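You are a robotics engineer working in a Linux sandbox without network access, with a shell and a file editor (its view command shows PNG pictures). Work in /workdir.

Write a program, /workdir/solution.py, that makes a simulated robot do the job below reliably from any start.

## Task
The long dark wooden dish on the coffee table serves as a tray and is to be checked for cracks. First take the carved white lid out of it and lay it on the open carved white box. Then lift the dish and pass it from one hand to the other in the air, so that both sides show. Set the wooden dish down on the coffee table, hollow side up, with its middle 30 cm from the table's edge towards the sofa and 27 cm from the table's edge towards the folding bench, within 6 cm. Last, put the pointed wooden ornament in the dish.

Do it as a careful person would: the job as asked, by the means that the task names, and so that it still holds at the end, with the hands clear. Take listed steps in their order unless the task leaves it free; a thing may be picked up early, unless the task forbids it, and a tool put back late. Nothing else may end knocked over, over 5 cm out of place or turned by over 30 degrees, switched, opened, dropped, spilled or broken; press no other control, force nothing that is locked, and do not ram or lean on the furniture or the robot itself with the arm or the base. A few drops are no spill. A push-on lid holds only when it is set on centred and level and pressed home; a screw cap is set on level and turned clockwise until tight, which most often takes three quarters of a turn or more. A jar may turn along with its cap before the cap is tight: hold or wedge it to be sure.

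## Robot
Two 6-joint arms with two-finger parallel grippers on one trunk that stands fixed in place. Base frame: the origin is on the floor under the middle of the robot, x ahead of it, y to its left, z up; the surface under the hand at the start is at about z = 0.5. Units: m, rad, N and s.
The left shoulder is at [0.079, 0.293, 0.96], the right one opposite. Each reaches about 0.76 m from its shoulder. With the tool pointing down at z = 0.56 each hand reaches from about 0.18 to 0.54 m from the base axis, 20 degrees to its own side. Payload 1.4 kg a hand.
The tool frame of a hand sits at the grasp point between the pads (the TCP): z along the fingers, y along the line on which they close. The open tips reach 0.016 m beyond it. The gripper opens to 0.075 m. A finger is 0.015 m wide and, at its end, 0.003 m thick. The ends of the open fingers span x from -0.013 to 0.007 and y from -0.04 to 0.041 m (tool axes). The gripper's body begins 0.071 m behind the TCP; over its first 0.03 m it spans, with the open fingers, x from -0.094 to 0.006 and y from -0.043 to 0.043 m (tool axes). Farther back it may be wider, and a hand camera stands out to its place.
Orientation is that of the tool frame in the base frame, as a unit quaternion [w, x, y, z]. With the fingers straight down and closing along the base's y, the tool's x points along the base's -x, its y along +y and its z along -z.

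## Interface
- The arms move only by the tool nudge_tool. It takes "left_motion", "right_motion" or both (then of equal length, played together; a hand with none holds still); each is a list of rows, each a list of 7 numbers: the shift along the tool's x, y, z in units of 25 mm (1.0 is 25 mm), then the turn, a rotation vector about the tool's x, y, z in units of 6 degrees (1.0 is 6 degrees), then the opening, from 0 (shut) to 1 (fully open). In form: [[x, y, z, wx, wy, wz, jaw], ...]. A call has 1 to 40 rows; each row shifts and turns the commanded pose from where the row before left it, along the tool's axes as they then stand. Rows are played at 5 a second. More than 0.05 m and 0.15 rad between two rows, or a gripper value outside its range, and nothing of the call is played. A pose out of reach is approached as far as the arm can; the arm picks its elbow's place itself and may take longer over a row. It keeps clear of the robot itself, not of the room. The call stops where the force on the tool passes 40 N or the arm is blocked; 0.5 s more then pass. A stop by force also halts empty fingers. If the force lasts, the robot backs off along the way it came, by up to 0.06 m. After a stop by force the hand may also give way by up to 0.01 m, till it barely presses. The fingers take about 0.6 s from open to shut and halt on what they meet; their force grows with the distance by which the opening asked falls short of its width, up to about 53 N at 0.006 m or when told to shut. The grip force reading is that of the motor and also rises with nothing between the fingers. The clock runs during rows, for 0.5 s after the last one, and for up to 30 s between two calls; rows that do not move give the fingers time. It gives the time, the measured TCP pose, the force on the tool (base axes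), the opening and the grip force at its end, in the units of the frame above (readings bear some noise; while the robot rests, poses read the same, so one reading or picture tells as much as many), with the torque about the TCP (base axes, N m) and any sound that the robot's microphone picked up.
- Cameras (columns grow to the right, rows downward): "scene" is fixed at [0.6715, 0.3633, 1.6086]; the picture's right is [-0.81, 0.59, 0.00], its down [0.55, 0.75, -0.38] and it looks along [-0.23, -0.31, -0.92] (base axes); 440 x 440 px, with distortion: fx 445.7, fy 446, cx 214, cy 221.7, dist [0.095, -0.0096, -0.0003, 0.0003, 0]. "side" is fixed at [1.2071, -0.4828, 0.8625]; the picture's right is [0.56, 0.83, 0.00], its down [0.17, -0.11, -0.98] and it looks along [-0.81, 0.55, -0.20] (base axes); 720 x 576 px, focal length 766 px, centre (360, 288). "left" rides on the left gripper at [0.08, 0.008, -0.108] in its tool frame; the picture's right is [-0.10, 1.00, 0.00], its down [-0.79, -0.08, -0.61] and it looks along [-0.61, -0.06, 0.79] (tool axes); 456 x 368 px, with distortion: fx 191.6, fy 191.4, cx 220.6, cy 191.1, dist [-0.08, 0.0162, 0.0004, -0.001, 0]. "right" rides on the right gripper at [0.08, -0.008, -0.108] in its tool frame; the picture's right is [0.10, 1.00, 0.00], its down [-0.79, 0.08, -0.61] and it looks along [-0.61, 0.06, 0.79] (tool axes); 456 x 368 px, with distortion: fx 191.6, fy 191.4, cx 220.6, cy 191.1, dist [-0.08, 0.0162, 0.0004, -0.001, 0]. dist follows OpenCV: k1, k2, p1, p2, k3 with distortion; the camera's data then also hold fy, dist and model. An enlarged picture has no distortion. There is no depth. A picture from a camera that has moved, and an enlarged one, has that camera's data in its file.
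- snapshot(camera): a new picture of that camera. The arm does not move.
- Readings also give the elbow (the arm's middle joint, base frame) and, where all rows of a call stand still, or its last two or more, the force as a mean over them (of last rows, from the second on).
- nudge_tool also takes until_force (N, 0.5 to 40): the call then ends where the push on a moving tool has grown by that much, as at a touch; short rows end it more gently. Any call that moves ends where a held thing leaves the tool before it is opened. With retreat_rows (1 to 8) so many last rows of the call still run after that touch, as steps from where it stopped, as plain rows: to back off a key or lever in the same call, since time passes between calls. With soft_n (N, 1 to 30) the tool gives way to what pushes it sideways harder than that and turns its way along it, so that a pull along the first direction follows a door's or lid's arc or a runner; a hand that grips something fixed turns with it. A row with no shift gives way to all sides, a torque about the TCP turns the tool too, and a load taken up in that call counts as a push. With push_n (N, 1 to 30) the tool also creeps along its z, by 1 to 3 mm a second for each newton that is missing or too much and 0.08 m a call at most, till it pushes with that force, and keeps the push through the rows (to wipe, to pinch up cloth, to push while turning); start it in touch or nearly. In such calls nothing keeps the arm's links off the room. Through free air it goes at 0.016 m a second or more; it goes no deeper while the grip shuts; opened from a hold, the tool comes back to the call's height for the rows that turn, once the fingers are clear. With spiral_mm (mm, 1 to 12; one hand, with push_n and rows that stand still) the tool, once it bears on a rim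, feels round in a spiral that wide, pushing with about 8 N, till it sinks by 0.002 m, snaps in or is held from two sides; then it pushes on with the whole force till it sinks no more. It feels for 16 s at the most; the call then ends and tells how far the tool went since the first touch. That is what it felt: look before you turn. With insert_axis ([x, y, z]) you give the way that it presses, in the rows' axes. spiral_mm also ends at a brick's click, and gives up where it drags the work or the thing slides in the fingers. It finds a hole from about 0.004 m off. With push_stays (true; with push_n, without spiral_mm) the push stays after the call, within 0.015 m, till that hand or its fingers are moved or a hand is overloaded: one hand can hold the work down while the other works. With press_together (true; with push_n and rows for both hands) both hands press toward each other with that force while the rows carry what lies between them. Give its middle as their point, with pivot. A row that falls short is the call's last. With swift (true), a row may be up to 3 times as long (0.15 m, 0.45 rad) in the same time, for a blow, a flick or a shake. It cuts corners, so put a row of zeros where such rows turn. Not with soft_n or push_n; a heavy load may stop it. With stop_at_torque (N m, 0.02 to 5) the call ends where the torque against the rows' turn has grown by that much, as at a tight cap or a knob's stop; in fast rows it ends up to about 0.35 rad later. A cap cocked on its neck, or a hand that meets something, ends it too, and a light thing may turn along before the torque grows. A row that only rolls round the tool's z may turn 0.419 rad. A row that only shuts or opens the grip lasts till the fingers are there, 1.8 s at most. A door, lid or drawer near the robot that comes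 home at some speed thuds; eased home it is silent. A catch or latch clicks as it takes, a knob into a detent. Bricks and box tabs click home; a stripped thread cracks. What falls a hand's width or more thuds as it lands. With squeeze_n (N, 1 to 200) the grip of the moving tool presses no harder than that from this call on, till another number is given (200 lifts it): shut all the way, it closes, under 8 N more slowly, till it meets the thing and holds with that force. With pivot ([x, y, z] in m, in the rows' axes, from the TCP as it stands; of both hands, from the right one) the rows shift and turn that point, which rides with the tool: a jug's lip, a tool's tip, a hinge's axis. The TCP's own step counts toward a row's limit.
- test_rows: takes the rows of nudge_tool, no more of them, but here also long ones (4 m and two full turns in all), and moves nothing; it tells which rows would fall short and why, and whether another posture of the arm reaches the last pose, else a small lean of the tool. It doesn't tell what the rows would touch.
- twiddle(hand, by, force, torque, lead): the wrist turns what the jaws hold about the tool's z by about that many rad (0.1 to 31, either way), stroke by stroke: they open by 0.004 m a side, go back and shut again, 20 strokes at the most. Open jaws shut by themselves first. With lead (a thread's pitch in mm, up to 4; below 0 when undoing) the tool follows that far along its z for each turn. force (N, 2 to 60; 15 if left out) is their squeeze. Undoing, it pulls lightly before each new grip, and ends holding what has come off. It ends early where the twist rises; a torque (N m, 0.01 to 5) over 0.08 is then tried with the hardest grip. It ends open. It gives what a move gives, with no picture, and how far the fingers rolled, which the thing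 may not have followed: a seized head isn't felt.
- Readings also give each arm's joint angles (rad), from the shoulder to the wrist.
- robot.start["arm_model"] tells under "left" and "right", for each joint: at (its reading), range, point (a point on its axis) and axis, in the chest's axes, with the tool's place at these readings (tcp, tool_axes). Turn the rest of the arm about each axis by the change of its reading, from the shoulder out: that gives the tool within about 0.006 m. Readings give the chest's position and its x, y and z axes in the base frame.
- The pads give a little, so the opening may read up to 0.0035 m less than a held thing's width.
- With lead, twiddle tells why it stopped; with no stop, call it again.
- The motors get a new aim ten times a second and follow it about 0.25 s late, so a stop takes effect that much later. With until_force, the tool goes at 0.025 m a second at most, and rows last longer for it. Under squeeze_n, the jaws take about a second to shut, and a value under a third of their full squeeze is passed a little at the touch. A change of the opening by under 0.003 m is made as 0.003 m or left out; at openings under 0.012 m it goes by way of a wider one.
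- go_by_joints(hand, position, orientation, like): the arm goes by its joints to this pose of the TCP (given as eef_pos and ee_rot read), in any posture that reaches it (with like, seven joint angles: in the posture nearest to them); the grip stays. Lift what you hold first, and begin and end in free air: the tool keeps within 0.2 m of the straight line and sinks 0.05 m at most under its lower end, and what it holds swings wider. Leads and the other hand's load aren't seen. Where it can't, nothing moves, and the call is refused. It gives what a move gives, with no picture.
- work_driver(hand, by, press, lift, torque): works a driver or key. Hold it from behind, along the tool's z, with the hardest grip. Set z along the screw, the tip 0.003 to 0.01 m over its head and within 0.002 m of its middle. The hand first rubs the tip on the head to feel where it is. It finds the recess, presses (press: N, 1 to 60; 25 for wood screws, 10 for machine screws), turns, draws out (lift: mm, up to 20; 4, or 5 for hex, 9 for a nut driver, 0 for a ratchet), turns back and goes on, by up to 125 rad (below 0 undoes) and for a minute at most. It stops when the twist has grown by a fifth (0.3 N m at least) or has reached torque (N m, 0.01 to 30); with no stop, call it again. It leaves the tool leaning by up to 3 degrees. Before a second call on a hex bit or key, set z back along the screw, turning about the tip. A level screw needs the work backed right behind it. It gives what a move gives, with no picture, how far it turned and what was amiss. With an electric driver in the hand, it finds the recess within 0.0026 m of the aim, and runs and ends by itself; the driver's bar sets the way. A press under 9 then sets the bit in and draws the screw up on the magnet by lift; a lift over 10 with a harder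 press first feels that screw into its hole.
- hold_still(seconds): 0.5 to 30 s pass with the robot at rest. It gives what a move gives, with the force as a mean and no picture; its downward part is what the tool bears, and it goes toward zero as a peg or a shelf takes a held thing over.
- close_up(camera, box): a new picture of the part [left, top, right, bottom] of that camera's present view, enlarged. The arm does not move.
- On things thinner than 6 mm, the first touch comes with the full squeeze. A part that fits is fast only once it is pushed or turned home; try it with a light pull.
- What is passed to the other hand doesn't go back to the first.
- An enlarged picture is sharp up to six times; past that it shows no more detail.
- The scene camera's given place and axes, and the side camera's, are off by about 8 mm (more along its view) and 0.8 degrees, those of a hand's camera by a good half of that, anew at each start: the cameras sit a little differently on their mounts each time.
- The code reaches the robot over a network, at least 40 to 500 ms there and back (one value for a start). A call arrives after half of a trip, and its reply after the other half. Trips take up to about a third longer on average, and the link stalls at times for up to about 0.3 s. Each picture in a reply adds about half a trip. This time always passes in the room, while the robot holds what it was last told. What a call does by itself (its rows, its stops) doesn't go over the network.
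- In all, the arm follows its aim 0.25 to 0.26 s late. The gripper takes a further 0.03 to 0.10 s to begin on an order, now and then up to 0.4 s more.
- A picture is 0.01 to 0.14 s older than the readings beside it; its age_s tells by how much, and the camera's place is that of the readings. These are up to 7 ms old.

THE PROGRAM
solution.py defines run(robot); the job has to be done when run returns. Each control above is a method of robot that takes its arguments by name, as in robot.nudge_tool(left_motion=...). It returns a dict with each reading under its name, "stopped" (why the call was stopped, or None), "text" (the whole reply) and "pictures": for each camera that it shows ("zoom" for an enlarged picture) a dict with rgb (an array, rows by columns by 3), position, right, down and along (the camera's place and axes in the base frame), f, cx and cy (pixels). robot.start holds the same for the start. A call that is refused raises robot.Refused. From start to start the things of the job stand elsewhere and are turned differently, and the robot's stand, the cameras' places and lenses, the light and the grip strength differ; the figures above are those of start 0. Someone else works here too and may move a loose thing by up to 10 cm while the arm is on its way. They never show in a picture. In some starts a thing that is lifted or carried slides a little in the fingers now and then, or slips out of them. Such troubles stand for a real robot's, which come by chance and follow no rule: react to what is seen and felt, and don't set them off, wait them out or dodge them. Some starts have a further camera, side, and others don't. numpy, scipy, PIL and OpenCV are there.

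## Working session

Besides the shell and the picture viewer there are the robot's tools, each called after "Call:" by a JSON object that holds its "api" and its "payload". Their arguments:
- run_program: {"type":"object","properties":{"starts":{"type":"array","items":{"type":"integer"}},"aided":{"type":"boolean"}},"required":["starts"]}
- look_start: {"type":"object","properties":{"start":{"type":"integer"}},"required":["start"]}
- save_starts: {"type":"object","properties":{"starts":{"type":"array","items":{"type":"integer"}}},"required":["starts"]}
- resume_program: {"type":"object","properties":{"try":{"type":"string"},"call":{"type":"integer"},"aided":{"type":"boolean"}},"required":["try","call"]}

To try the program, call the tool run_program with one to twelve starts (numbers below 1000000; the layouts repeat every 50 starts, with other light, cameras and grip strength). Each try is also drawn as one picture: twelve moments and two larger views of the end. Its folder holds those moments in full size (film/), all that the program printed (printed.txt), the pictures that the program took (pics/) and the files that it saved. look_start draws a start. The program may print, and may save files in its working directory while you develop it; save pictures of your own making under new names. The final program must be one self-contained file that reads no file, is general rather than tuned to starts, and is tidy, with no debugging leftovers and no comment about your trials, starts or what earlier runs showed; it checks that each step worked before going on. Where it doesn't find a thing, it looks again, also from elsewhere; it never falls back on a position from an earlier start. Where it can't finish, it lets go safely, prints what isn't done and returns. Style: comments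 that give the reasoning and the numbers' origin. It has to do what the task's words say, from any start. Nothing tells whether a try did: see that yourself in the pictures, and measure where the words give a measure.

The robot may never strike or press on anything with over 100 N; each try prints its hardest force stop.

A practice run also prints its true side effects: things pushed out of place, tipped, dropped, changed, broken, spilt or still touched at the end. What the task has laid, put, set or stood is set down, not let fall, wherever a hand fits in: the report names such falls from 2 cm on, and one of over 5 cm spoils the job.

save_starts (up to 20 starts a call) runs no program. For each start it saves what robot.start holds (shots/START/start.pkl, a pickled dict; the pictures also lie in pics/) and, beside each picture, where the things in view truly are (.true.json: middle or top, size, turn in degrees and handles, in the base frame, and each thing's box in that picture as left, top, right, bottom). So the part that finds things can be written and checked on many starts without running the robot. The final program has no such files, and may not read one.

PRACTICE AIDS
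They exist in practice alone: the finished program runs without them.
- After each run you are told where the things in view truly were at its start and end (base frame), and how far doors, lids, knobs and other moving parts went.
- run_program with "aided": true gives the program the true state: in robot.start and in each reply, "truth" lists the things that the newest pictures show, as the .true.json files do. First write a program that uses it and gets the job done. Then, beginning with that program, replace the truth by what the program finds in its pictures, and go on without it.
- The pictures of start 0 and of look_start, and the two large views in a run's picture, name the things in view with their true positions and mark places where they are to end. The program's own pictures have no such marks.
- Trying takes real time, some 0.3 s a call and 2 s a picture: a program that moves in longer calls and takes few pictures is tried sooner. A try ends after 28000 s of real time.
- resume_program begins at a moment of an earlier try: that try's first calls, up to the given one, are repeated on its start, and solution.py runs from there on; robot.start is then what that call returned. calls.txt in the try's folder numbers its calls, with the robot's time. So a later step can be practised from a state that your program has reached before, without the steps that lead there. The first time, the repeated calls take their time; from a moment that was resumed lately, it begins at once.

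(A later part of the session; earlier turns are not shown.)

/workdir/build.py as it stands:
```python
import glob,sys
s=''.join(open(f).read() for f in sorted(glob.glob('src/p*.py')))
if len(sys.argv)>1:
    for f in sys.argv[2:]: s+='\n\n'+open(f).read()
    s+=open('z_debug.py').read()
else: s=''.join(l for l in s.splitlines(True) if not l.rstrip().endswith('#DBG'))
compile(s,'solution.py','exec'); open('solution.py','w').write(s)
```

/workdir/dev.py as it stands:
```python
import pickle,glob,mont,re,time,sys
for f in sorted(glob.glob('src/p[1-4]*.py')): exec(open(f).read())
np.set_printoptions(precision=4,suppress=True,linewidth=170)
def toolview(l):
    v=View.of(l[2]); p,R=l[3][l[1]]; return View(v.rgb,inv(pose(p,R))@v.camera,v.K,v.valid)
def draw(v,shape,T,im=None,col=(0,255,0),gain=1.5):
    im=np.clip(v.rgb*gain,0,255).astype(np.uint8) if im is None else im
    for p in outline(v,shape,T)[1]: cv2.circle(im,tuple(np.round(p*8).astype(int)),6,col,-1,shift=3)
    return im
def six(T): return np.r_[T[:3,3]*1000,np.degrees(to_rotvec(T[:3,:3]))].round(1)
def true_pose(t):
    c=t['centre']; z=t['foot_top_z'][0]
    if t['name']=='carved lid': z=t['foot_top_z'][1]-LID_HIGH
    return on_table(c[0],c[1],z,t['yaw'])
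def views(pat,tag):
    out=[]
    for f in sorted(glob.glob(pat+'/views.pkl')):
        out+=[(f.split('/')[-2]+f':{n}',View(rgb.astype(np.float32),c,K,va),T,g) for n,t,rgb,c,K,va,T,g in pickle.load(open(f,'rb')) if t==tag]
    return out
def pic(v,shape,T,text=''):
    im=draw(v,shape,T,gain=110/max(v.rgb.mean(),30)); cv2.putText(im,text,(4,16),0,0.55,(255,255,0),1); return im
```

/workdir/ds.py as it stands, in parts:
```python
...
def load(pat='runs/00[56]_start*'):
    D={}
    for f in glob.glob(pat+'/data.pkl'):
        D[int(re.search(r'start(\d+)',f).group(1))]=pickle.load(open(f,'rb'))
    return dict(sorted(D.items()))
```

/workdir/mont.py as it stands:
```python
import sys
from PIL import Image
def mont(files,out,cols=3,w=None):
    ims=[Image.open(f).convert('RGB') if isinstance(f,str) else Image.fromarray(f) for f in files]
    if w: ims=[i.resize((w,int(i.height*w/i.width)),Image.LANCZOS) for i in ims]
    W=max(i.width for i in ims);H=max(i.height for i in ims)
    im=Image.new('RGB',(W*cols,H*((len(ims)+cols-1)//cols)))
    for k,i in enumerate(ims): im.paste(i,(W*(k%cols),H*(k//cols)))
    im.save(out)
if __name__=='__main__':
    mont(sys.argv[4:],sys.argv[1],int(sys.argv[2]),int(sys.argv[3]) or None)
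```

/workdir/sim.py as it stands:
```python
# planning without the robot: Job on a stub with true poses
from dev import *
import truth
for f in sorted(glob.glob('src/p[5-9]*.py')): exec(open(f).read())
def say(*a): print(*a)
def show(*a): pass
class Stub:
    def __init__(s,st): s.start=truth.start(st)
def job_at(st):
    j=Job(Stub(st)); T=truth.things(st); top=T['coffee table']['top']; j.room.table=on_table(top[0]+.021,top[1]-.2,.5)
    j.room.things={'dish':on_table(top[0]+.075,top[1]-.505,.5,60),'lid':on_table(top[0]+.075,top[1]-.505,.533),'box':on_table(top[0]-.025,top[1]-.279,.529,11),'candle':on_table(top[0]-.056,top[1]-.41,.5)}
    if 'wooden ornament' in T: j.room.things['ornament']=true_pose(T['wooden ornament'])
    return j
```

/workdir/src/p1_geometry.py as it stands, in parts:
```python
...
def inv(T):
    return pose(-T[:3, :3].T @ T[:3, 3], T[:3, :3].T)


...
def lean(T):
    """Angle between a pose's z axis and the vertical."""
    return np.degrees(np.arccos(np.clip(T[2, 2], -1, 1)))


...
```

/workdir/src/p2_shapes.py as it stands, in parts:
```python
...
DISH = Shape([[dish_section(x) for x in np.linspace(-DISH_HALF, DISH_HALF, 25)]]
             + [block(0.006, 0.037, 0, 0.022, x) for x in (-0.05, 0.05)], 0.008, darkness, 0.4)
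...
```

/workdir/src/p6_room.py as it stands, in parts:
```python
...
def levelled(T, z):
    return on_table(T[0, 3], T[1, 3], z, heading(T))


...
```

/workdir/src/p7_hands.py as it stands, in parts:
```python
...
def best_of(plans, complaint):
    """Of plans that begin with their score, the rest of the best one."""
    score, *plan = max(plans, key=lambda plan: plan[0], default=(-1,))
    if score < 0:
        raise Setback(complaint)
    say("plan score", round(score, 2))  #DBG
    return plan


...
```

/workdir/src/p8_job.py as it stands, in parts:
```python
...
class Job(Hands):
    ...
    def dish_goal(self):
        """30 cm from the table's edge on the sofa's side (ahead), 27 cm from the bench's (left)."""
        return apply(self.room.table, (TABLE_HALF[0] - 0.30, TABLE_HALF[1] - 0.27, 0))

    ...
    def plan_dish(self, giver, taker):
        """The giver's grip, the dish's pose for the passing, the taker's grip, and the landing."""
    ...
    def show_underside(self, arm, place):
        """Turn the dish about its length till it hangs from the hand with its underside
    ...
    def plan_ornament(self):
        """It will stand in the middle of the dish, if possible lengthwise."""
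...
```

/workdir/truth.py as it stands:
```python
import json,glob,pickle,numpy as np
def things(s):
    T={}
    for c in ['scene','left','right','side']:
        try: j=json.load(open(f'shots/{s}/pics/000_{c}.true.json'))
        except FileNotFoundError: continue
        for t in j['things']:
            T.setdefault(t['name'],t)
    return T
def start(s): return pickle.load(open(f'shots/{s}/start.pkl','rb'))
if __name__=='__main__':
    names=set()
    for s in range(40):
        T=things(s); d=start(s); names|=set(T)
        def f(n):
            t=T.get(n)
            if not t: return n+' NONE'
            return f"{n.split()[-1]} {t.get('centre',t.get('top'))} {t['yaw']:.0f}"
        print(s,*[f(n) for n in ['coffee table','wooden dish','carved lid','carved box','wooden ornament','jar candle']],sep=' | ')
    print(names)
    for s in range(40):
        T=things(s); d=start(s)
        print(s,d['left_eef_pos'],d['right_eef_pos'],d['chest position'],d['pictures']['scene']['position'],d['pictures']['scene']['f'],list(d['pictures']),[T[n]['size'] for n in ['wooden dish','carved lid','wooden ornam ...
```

```bash
cd /workdir
cat > t10.py <<'EOF'
import sim
from sim import *
sim.side_view=lambda *a:None
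for st in map(int,sys.argv[1:]):
    j=job_at(st); t0=time.time(); out=[]
    if 'ornament' not in j.room.things: continue
    sim.say=lambda *a: out.append(' '.join(map(str,a)))
    try:
        first,meeting,second,place=j.plan_dish(j.right,j.left)
        d=j.room.things.pop('dish'); j.left.load=(DISH,inv(second)); j.travel=lambda *a:None; j.left.move=lambda *a:None
        j.show_underside(j.left,place)
        j.room.things['dish']=levelled(place,.5); a,g,gap,p=j.plan_ornament(); out.append(f'{a.name} gap {gap} tilt {180-lean(g):.0f}')
    except Setback as e: out.append('FAIL '+str(e))
    print(st,j.dish_goal()[:2].round(2),(j.room.things['ornament'][:2,3]-j.dish_goal()[:2]).round(2),re.sub(r' +',' ',re.sub(r'dish plan \[[^]]*\]','','|'.join(out)).replace('plan score','').replace('np.float64','').replace('array','')),f'{time.time()-t0:.0f}s',flush=True)
EOF
(python t10.py $(seq 0 11) > v/o1.txt &) ; python t10.py $(seq 12 23) > v/o2.txt; sleep 8; cat v/o1.txt v/o2.txt
```

```text
0 [0.49 0.38] [ 0.19 -0.22]  0.89| 0.65| [(150, 0, 0, 0, 1, 8, (0.02)), ([460., -60., 690., 0., 0., 80.])]| 0.46|show (0.05, 0.24, -20, 95)| 1.0|left gap 0.03 tilt 56 3s
1 [0.44 0.33] [ 0.2  -0.19]  0.9| 0.76| [(150, 0, 0, 0, 1, 8, (0.02)), ([460., -60., 690., 0., 0., 80.])]| 0.56|show (0.1, 0.2, 0, 110)| 1.0|left gap 0.03 tilt 49 4s
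2 [0.44 0.38] [ 0.12 -0.2 ]  0.91| 0.77| [(150, 0, 0, 0, 1, 8, (0.02)), ([460., -60., 690., 0., 0., 80.])]| 0.53|show (0.1, 0.2, 20, 110)| 1.0|left gap 0.03 tilt 21 3s
3 [0.44 0.28] [ 0.14 -0.11]  0.7| 0.68| [(40, 0, 0.025, 0, -1, 8, (0.02)), ([580., 120., 730., 0., 0., 50.])]| 0.57|show (0.05, 0.2, 0, 110)| 0.6|left gap 0.061 tilt 49 3s
4 [0.44 0.38] [-0.02 -0.13]  0.91| 0.46| [(20, 0.015, 0, 30, -1, 8, (0.015)), ([580., -60., 730., 0., 0., 60.])]| 0.53|show (0.1, 0.2, -20, 110)| 1.0|left gap 0.03 tilt 0 2s
5 [0.44 0.33] [ 0.09 -0.21]  0.9| 0.76| [(140, 0, 0, 0, 1, 8, (0.02)), ([460., -60., 690., 0., 0., 80.])]| 0.59|show (0, 0.2, 20, 110)| 1.0|left gap 0.03 tilt 21 3s
6 [0.44 0.33] [ 0.13 -0.2 ]  0.9| 0.76| [(150, 0, 0, 0, 1, 8, (0.02)), ([460., -60., 690., 0., 0., 80.])]| 0.56|show (0.1, 0.2, 0, 110)| 0.6|left gap 0.061 tilt 49 3s
7 [0.44 0.33] [ 0.16 -0.24]  0.9| 0.76| [(140, 0, 0, 0, 1, 8, (0.02)), ([460., -60., 690., 0., 0., 80.])]| 0.59|show (0, 0.2, 20, 110)| 0.43|left gap 0.03 tilt 63 4s
8 [0.49 0.38] [ 0.12 -0.1 ]  0.89| 0.56| [(60, 0, 0.025, 0, -1, 8, (0.02)), ([580., 120., 730., 0., 0., 50.])]| 0.56|show (0.1, 0.2, 0, 110)| 1.0|left gap 0.03 tilt 42 3s
9 [0.44 0.33] [ 0.06 -0.16]  0.9| 0.67| [(50, 0, 0.025, 0, -1, 8, (0.02)), ([580., 120., 730., 0., 0., 50.])]| 0.59|show (0.05, 0.2, 0, 110)| 1.0|left gap 0.03 tilt 7 3s
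10 [0.44 0.28] [ 0.1  -0.13]  0.7| 0.67| [(40, 0, 0.025, 0, -1, 8, (0.02)), ([580., 120., 730., 0., 0., 50.])]| 0.57|show (0.05, 0.2, 0, 110)| 1.0|left gap 0.03 tilt 14 3s
11 [0.44 0.28] [ 0.16 -0.25]  0.7| 0.77| [(140, 0, 0, 0, 1, 8, (0.02)), ([460., -60., 690., 0., 0., 80.])]| 0.56|show (0.1, 0.2, 0, 110)| 1.0|left gap 0.03 tilt 56 3s
12 [0.44 0.28] [ 0.15 -0.18]  0.7| 0.67| [(40, 0, 0.025, 0, -1, 8, (0.02)), ([580., 120., 730., 0., 0., 50.])]| 0.57|show (0.05, 0.2, 0, 110)| 1.0|left gap 0.03 tilt 35 3s
13 [0.44 0.33] [ 0.06 -0.1 ]  0.9| 0.49| [(40, 0.015, 0.025, 0, -1, 8, (0.02)), ([580., 120., 730., 0., 0., 50.])]| 0.55|show (0.05, 0.2, -20, 110)| 1.0|left gap 0.03 tilt 0 2s
14 [0.49 0.33] [ 0.14 -0.12]  0.89| 0.6| [(60, 0, 0, -15, -1, 8, (0.01)), ([580., -60., 730., 0., 0., 50.])]| 0.52|show (0.05, 0.2, 0, 95)| 1.0|left gap 0.03 tilt 56 3s
15 [0.44 0.33] [ 0.05 -0.12]  0.9| 0.66| [(50, 0, 0.025, 0, -1, 8, (0.02)), ([580., 120., 730., 0., 0., 50.])]| 0.59|show (0.05, 0.2, 0, 110)| 1.0|left gap 0.03 tilt 0 2s
16 [0.44 0.33] [ 0.09 -0.18]  0.9| 0.67| [(50, 0, 0.025, 0, -1, 8, (0.02)), ([580., 120., 730., 0., 0., 50.])]| 0.59|show (0.05, 0.2, 0, 110)| 1.0|left gap 0.03 tilt 21 3s
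17 [0.44 0.33] [ 0.08 -0.15]  0.9| 0.67| [(50, 0, 0.025, 0, -1, 8, (0.02)), ([580., 120., 730., 0., 0., 50.])]| 0.59|show (0.05, 0.2, 0, 110)| 1.0|left gap 0.03 tilt 14 3s
18 [0.44 0.28] [ 0.18 -0.16]  0.71| 0.68| [(40, 0, 0.025, 0, -1, 8, (0.02)), ([580., 120., 730., 0., 0., 50.])]| 0.57|show (0.05, 0.2, 0, 110)| 1.0|left gap 0.03 tilt 49 3s
19 [0.44 0.33] [-0.06 -0.16]  0.9| 0.57| [(30, 0, 0, 15, -1, 8, (0.018)), ([580., -60., 730., 0., 0., 70.])]| 0.64|show (0, 0.2, 0, 110)| 1.0|left gap 0.03 tilt 0 3s
20 [0.44 0.38] [ 0.01 -0.11]  0.91| 0.34| [(20, 0.015, 0, 30, -1, 8, (0.015)), ([580., -60., 730., 0., 0., 60.])]| 0.53|show (0.1, 0.2, -20, 110)| 1.0|left gap 0.03 tilt 0 1s
21 [0.44 0.33] [ 0.16 -0.13]  0.9| 0.67| [(50, 0, 0.025, 0, -1, 8, (0.02)), ([580., 120., 730., 0., 0., 50.])]| 0.59|show (0.05, 0.2, 0, 110)| 1.0|left gap 0.03 tilt 42 3s
22 [0.44 0.33] [ 0.16 -0.19]  0.9| 0.67| [(50, 0, 0.025, 0, -1, 8, (0.02)), ([580., 120., 730., 0., 0., 50.])]| 0.59|show (0.05, 0.2, 0, 110)| 0.6|left gap 0.061 tilt 49 4s
23 [0.44 0.33] [ 0.1  -0.08]  0.9| 0.6| [(50, 0, 0, -15, -1, 8, (0.01)), ([580., -60., 730., 0., 0., 50.])]| 0.53|show (0.1, 0.2, -20, 110)| 1.0|left gap 0.03 tilt 14 2s
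```

```bash
cd /workdir; python build.py dev; cat > lg.sh <<'EOF'
# lg.sh RUN [from-pattern] : compact log
for d in runs/$1*; do echo "== $d"; sed -n "/${2:-table}/,\$p" $d/dbg.txt | grep -v -E "^  |Traceback|^$|^\[[0-9]*\]   (candle|dish|box|lid|ornament) |plan score|travel" | sed -E 's/ +/ /g; s/\[ /[/g' | cut -c1-170; done
EOF
```

```text
(no output)
```

Call:
{"api": "run_program", "payload": {"starts": [0,3]}}

```text
start 0: the program ran to its end; ended at 49 s after 36 calls; force stops 1, the hardest at 40 N; side effects: stone box lid is still touched; picture: runs/015_start0/film.png
truly, at the start (base frame, m): carved lid middle [0.545, -0.125, 0.535], turned -90.0 degrees; carved box middle [0.445, 0.101, 0.541], turned -79.0 degrees; wooden dish middle [0.545, -0.125, 0.546], turned -120.0 degrees; coffee table top [0.47, 0.38, 0.5], turned -90.0 degrees; wooden ornament middle [0.682, 0.157, 0.571], turned 158.0 degrees; glass lid middle [0.414, -0.03, 0.628], turned -90.0 degrees; jar candle middle [0.414, -0.03, 0.562], turned 148.0 degrees; glass coaster middle [0.447, 0.101, 0.526], turned -80.0 degrees; glass coaster middle [0.447, 0.102, 0.521], turned -81.0 degrees; glass coaster middle [0.447, 0.101, 0.516], turned -80.0 degrees; glass coaster middle [0.447, 0.102, 0.511], turned -82.0 degrees; coaster stand middle [0.447, 0.102, 0.523], turned -81.0 degrees
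truly, at the end (base frame, m): carved lid middle [0.442, 0.095, 0.559], turned -81.0 degrees; carved box middle [0.445, 0.102, 0.541], turned -79.0 degrees; wooden dish middle [0.545, -0.125, 0.546], turned -120.0 degrees; coffee table top [0.47, 0.38, 0.5], turned -90.0 degrees; wooden ornament middle [0.682, 0.157, 0.571], turned 158.0 degrees; glass coaster middle [0.447, 0.102, 0.526], turned -80.0 degrees; glass coaster middle [0.447, 0.102, 0.521], turned -82.0 degrees; glass coaster middle [0.447, 0.102, 0.516], turned -80.0 degrees; glass coaster middle [0.447, 0.102, 0.511], turned -82.0 degrees; coaster stand middle [0.447, 0.102, 0.523], turned -81.0 degrees; jar candle middle [0.414, -0.03, 0.562], turned 148.0 degrees; glass lid middle [0.414, -0.03, 0.628], turned -90.0 degrees

start 3: the program ran to its end; ended at 185 s after 121 calls; force stops 0; side effects: none; picture: runs/015_start3/film.png
truly, at the start (base frame, m): carved lid middle [0.495, -0.225, 0.535], turned -90.0 degrees; carved box middle [0.395, 0.001, 0.541], turned -79.0 degrees; wooden dish middle [0.495, -0.225, 0.546], turned -120.0 degrees; coffee table top [0.42, 0.28, 0.5], turned -90.0 degrees; wooden ornament middle [0.577, 0.166, 0.571], turned -93.0 degrees; glass lid middle [0.364, -0.13, 0.628], turned -90.0 degrees; glass coaster middle [0.397, 0.001, 0.526], turned -80.0 degrees; glass coaster middle [0.397, 0.002, 0.521], turned -81.0 degrees; jar candle middle [0.364, -0.13, 0.562], turned 148.0 degrees; glass coaster middle [0.397, 0.001, 0.516], turned -80.0 degrees; glass coaster middle [0.397, 0.002, 0.511], turned -82.0 degrees; coaster stand middle [0.397, 0.002, 0.523], turned -81.0 degrees
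truly, at the end (base frame, m): carved lid middle [0.398, 0.002, 0.558], turned -79.0 degrees; carved box middle [0.395, 0.0, 0.541], turned -79.0 degrees; wooden dish middle [0.455, 0.259, 0.546], turned -125.0 degrees; coffee table top [0.42, 0.28, 0.5], turned -90.0 degrees; wooden ornament middle [0.37, 0.316, 0.54], turned -132.0 degrees
```

```bash
cd /workdir; bash lg.sh 015 "at seat"
```

```text
== runs/015_start0
[35] at seat [16.8 13.4 19.8 2.5 -2.8 -0. ]
[36] STOPPED stopped in row 1 (right hand): the force on the tool passed its limit at 40 N (the readings are from after the stop); the commanded pose is now the measured 
<run_path>.Setback: the right arm was stopped: stopped in row 1 (right hand): the force on the tool passed its limit at 40 N (the readings are from after the stop); the c
[36] end time [48.6]
== runs/015_start3
[29] at seat [3.5 2.6 2.8 0.1 -0.1 0.1]
[37] room box [403. -8. 529.] 11 | candle [373. -139. 500.] -15 | dish [503. -236. 500.] 60 | ornament [586. 157. 500.] -92 |
[37] dish plan [-189.1 4.4 66.8 89.3 76. 44.6] [(60, 0, 0.075, -15, -1, 8, np.float64(0.028)), array([580., -60., 730., 0., 0., 60.])]
[40] right sees dish [-1.8 0.5 -0.5] [3.9 -15.6 -1.5] 0.54 122
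[40] offset [7.3 -4. -4.3] skew [0.9 1.1 -1.4]
[42] right sees dish [0.6 0. 0.2] [-4.1 1.3 0.3] 0.44 122
[42] offset [10.8 -4. -2.7] skew [1.3 0.8 -1.7]
[45] gap 0.009 52.1
[47] right holds [-6.1 -2.1 1.6 -6.7 0.5 -1.9] 0.56 106 0.009
[49] right holds [-0.8 -0.8 1.9 -0.2 0. -0.2] 0.34 106 0.009
[53] left sees dish [1.1 -1.7 -4.2] [8.2 -2.6 6.8] 0.61 76
[53] offset [-3.4 -3.9 -10.1] skew [-0.9 -3.2 -3.3]
[55] left sees dish [0.6 -0.1 -0.2] [-11.8 -3.4 -3.5] 0.66 83
[55] offset [8. -0. -7.9] skew [-0.5 -3.3 -3.8]
[58] gap 0.0058 52.2
[64] left holds [12.1 -1.8 0.8 -1.5 -12.1 -0.9] 0.73 70 0.0058
[64] show (0.1, 0.2, 20, 95)
[69] left holds [-5.5 0.5 8.8 2.3 -1. 1.1] 0.57 69 0.0058
[71] left holds [-4.3 0.5 6. 0.5 -1.7 -0.1] 0.80 68 0.0058
[73] lower 0.5927 0.0 [-1.8, -3.5, 0.6]
[74] lower 0.5849 0.0 [0.3, -0.3, 0.3]
[75] lower 0.5793 0.0 [-1.0, -1.4, -0.4]
[76] lower 0.5726 0.0 [-2.2, -0.6, 0.2]
[77] lower 0.5644 0.0 [-0.6, -1.2, 0.3]
[78] lower 0.5563 0.0 [1.8, 2.3, -0.7]
[79] lower 0.549 0.0 [-2.1, -4.2, 0.9]
[80] lower 0.5435 0.0 [-4.1, -3.6, 1.8]
[81] lower 0.5366 0.0 [-1.4, -2.4, 0.7]
[82] lower 0.5311 0.0 [-5.0, -5.4, 2.8]
[83] lower 0.528 0.0009 [-5.1, -5.9, 5.9]
[84] lower 0.5271 0.004 [-3.1, -3.3, 3.4]
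[85] lower 0.5248 0.0057 [-3.8, -3.7, 3.9]
[86] lower 0.5244 0.0093 [-1.9, -1.2, 1.6]
[94] room box [403. -8. 529.] 11 | candle [372. -138. 500.] -12 | dish [461. 251. 500.] 55 | ornament [586. 157. 500.] -92 |
[94] ornament plan [5. -4.8 72.5 -98.2 98.2 44.7] 0.061
[97] left sees ornament [0.5 -0.3 1.4] [17.3 8.1 10.9] 0.65 125
[97] offset [-8.6 -4.6 -18.1] skew [0.9 -3. -3.2]
[99] left sees ornament [0.4 -2.7 -0.4] [-1. 0.1 -6.2] 0.64 118
[99] offset [-1.7 -4.2 -9.8] skew [1. -0.2 -3.8]
[102] gap 0.0634 51.5
[104] left holds [11.2 -2.1 -3.2 -1.2 -3.1 -1.5] 0.67 66 0.0634
[108] left sees dish [-0.6 0.3 -1.3] [3.1 3.2 -12.8] 0.88 49
[108] offset [-5.8 -9.6 2.8] skew [-0.4 -0.1 -4.2]
[109] left holds [2. 0.4 0. -0.4 3.2 -1. ] 0.51 65 0.0634
[114] lower 0.6178 0.001 [-0.9, 0.8, 1.2]
[115] lower 0.6144 0.0016 [0.8, -0.2, 1.6]
[116] lower 0.6143 0.0055 [-3.4, 0.0, 8.8]
[121] end time [184.9]
```

```bash
cd /workdir
bash lg.sh 015_start0 "room" | head -20; python - <<'EOF'
import pickle,numpy as np
log=pickle.load(open('/workdir/runs/015_start0/rec.pkl','rb'))
for i,(n,k,r) in enumerate(log[1:],1):
    if n=='nudge_tool' and i>23: print(i,len(k['right_motion']),(np.array(k['right_motion'])[:,:3].sum(0)*25).round(1),r['right_eef_pos'],r['right_wrist_force'],r['right_joint angles'])
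EOF
python mont.py v/a.png 4 390 runs/015_start3/d*side.jpg runs/015_start3/d{053,055,064,071,097,099,104,108}*.jpg
```

```text
== runs/015_start0
[10] room candle [418. -28. 500.] -0 | dish [547. -127. 500.] 61 | box [445. 97. 529.] 12 | lid [547. -128. 533.] 1 | ornament [681. 154. 500.] 158 |
[14] right sees lid [4. -2.6 -2.1] [5.3 13.8 6.2] 0.96 200
[14] offset [-0.9 -8.1 -5. ] skew [2.3 2.6 -3.8]
[16] right sees lid [0.2 -0.1 0.3] [-0.2 1.6 1.1] 0.93 200
[16] offset [-0.6 -9.6 -6.1] skew [2.7 2.7 -3.7]
[22] gap 0.0675 52.9
[24] right holds [4.8 -0.9 -1. -5.9 -4.5 2.4] 0.90 177 0.0675
[28] right sees box [0.5 0.5 -1. ] [-3.9 8.6 -1.5] 0.78 208
[28] offset [2.5 -17. -4.5] skew [2.7 2.3 -4.8]
[30] right holds [0.1 -0. -0.1 -0. -0.1 0. ] 0.83 177 0.0675
[35] at seat [16.8 13.4 19.8 2.5 -2.8 -0. ]
[36] STOPPED stopped in row 1 (right hand): the force on the tool passed its limit at 40 N (the readings are from after the stop); the commanded pose is now the measured 
<run_path>.Setback: the right arm was stopped: stopped in row 1 (right hand): the force on the tool passed its limit at 40 N (the readings are from after the stop); the c
[36] end time [48.6]
25 9 [ -63.6    6.3 -111.3] [0.5316, -0.1225, 0.7128] [5.9, 2.6, -5.2] [0.379, 0.946, 0.0, 1.62, 0.049, 1.723, 0.379]
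26 15 [ 67.9 233.6 -43.2] [0.4441, 0.1059, 0.7298] [-8.2, -10.3, 2.1] [0.873, 1.218, 0.0, 0.937, 0.621, 1.925, 0.646]
27 6 [35.2  3.1 72.6] [0.4462, 0.1056, 0.6494] [-4.8, -4.7, 3.2] [0.869, 1.417, 0.0, 0.871, 0.482, 1.923, 0.637]
29 4 [32.2 11.7 42.5] [0.4396, 0.1134, 0.5939] [-1.3, -4.8, 0.4] [0.881, 1.639, 0.0, 0.63, 0.518, 1.913, 0.67]
31 4 [ 5.2 -3.2 15. ] [0.4389, 0.1098, 0.5729] [1.9, 2.2, -1.9] [0.878, 1.74, 0.0, 0.501, 0.562, 1.909, 0.677]
32 3 [-5.9  3.6 -6.1] [0.4384, 0.1103, 0.5744] [5.9, 6.8, -6.1] [0.881, 1.74, 0.0, 0.496, 0.569, 1.918, 0.677]
33 3 [-5.1  3.8 -4.5] [0.4403, 0.1123, 0.5789] [5.9, 6.0, -5.0] [0.88, 1.717, 0.0, 0.525, 0.55, 1.915, 0.672]
34 2 [-1.6  0.6 -1. ] [0.4406, 0.1139, 0.5808] [4.9, 6.2, -5.0] [0.881, 1.712, 0.0, 0.529, 0.546, 1.916, 0.672]
35 4 [16.9 -3.3 17. ] [0.4541, 0.1299, 0.5915] [-4.1, -6.1, 6.3] [0.881, 1.756, 0.0, 0.405, 0.56, 1.915, 0.674]
36 1 [0. 0. 0.] [0.4471, 0.117, 0.5744] [6.0, 6.9, -5.9] [0.88, 1.775, 0.0, 0.429, 0.56, 1.925, 0.677]
```

View /workdir/v/a.png

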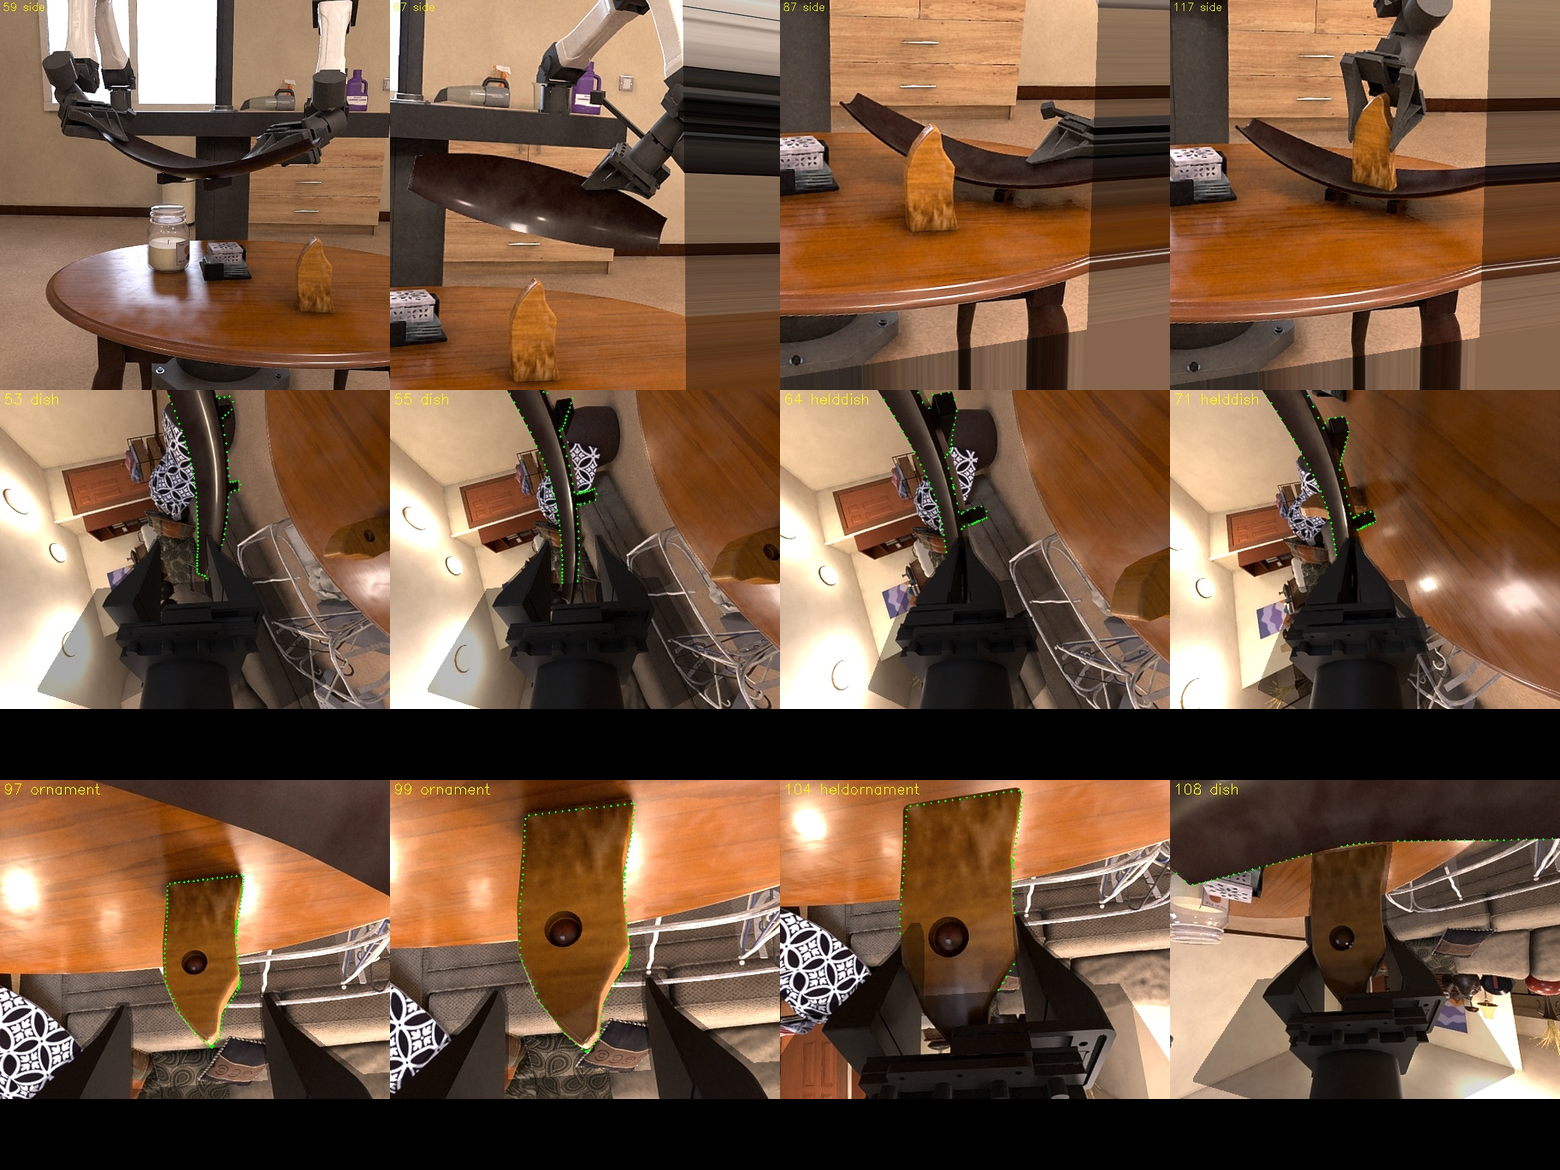

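```bash
cd /workdir && ls && wc -l src/* && cat build.py lg.sh
```

```text
build.py
dev.py
ds.py
e1.py
e2.py
e3.py
e4.py
e5.py
f1.py
f2.py
k2.py
kin.py
lg.sh
m2.py
meas.py
mont.py
mot.py
pics
replay.py
rp
runs
shots
sim.py
solution.py
src
start0
t1.py
t10.py
t2.py
t3.py
t4.py
t5.py
t6.py
t7.py
t8.py
t9.py
truth.py
v
vis.py
z_debug.py
   89 src/p1_geometry.py
  186 src/p2_shapes.py
  299 src/p3_vision.py
   62 src/p4_linkage.py
  162 src/p5_arm.py
  115 src/p6_room.py
  155 src/p7_hands.py
  263 src/p8_job.py
 1331 total
import glob,sys
s=''.join(open(f).read() for f in sorted(glob.glob('src/p*.py')))
if len(sys.argv)>1:
    for f in sys.argv[2:]: s+='\n\n'+open(f).read()
    s+=open('z_debug.py').read()
else: s=''.join(l for l in s.splitlines(True) if not l.rstrip().endswith('#DBG'))
compile(s,'solution.py','exec'); open('solution.py','w').write(s)
# lg.sh RUN [from-pattern] : compact log
for d in runs/$1*; do echo "== $d"; sed -n "/${2:-table}/,\$p" $d/dbg.txt | grep -v -E "^  |Traceback|^$|^\[[0-9]*\]   (candle|dish|box|lid|ornament) |plan score|travel" | sed -E 's/ +/ /g; s/\[ /[/g' | cut -c1-170; done
```

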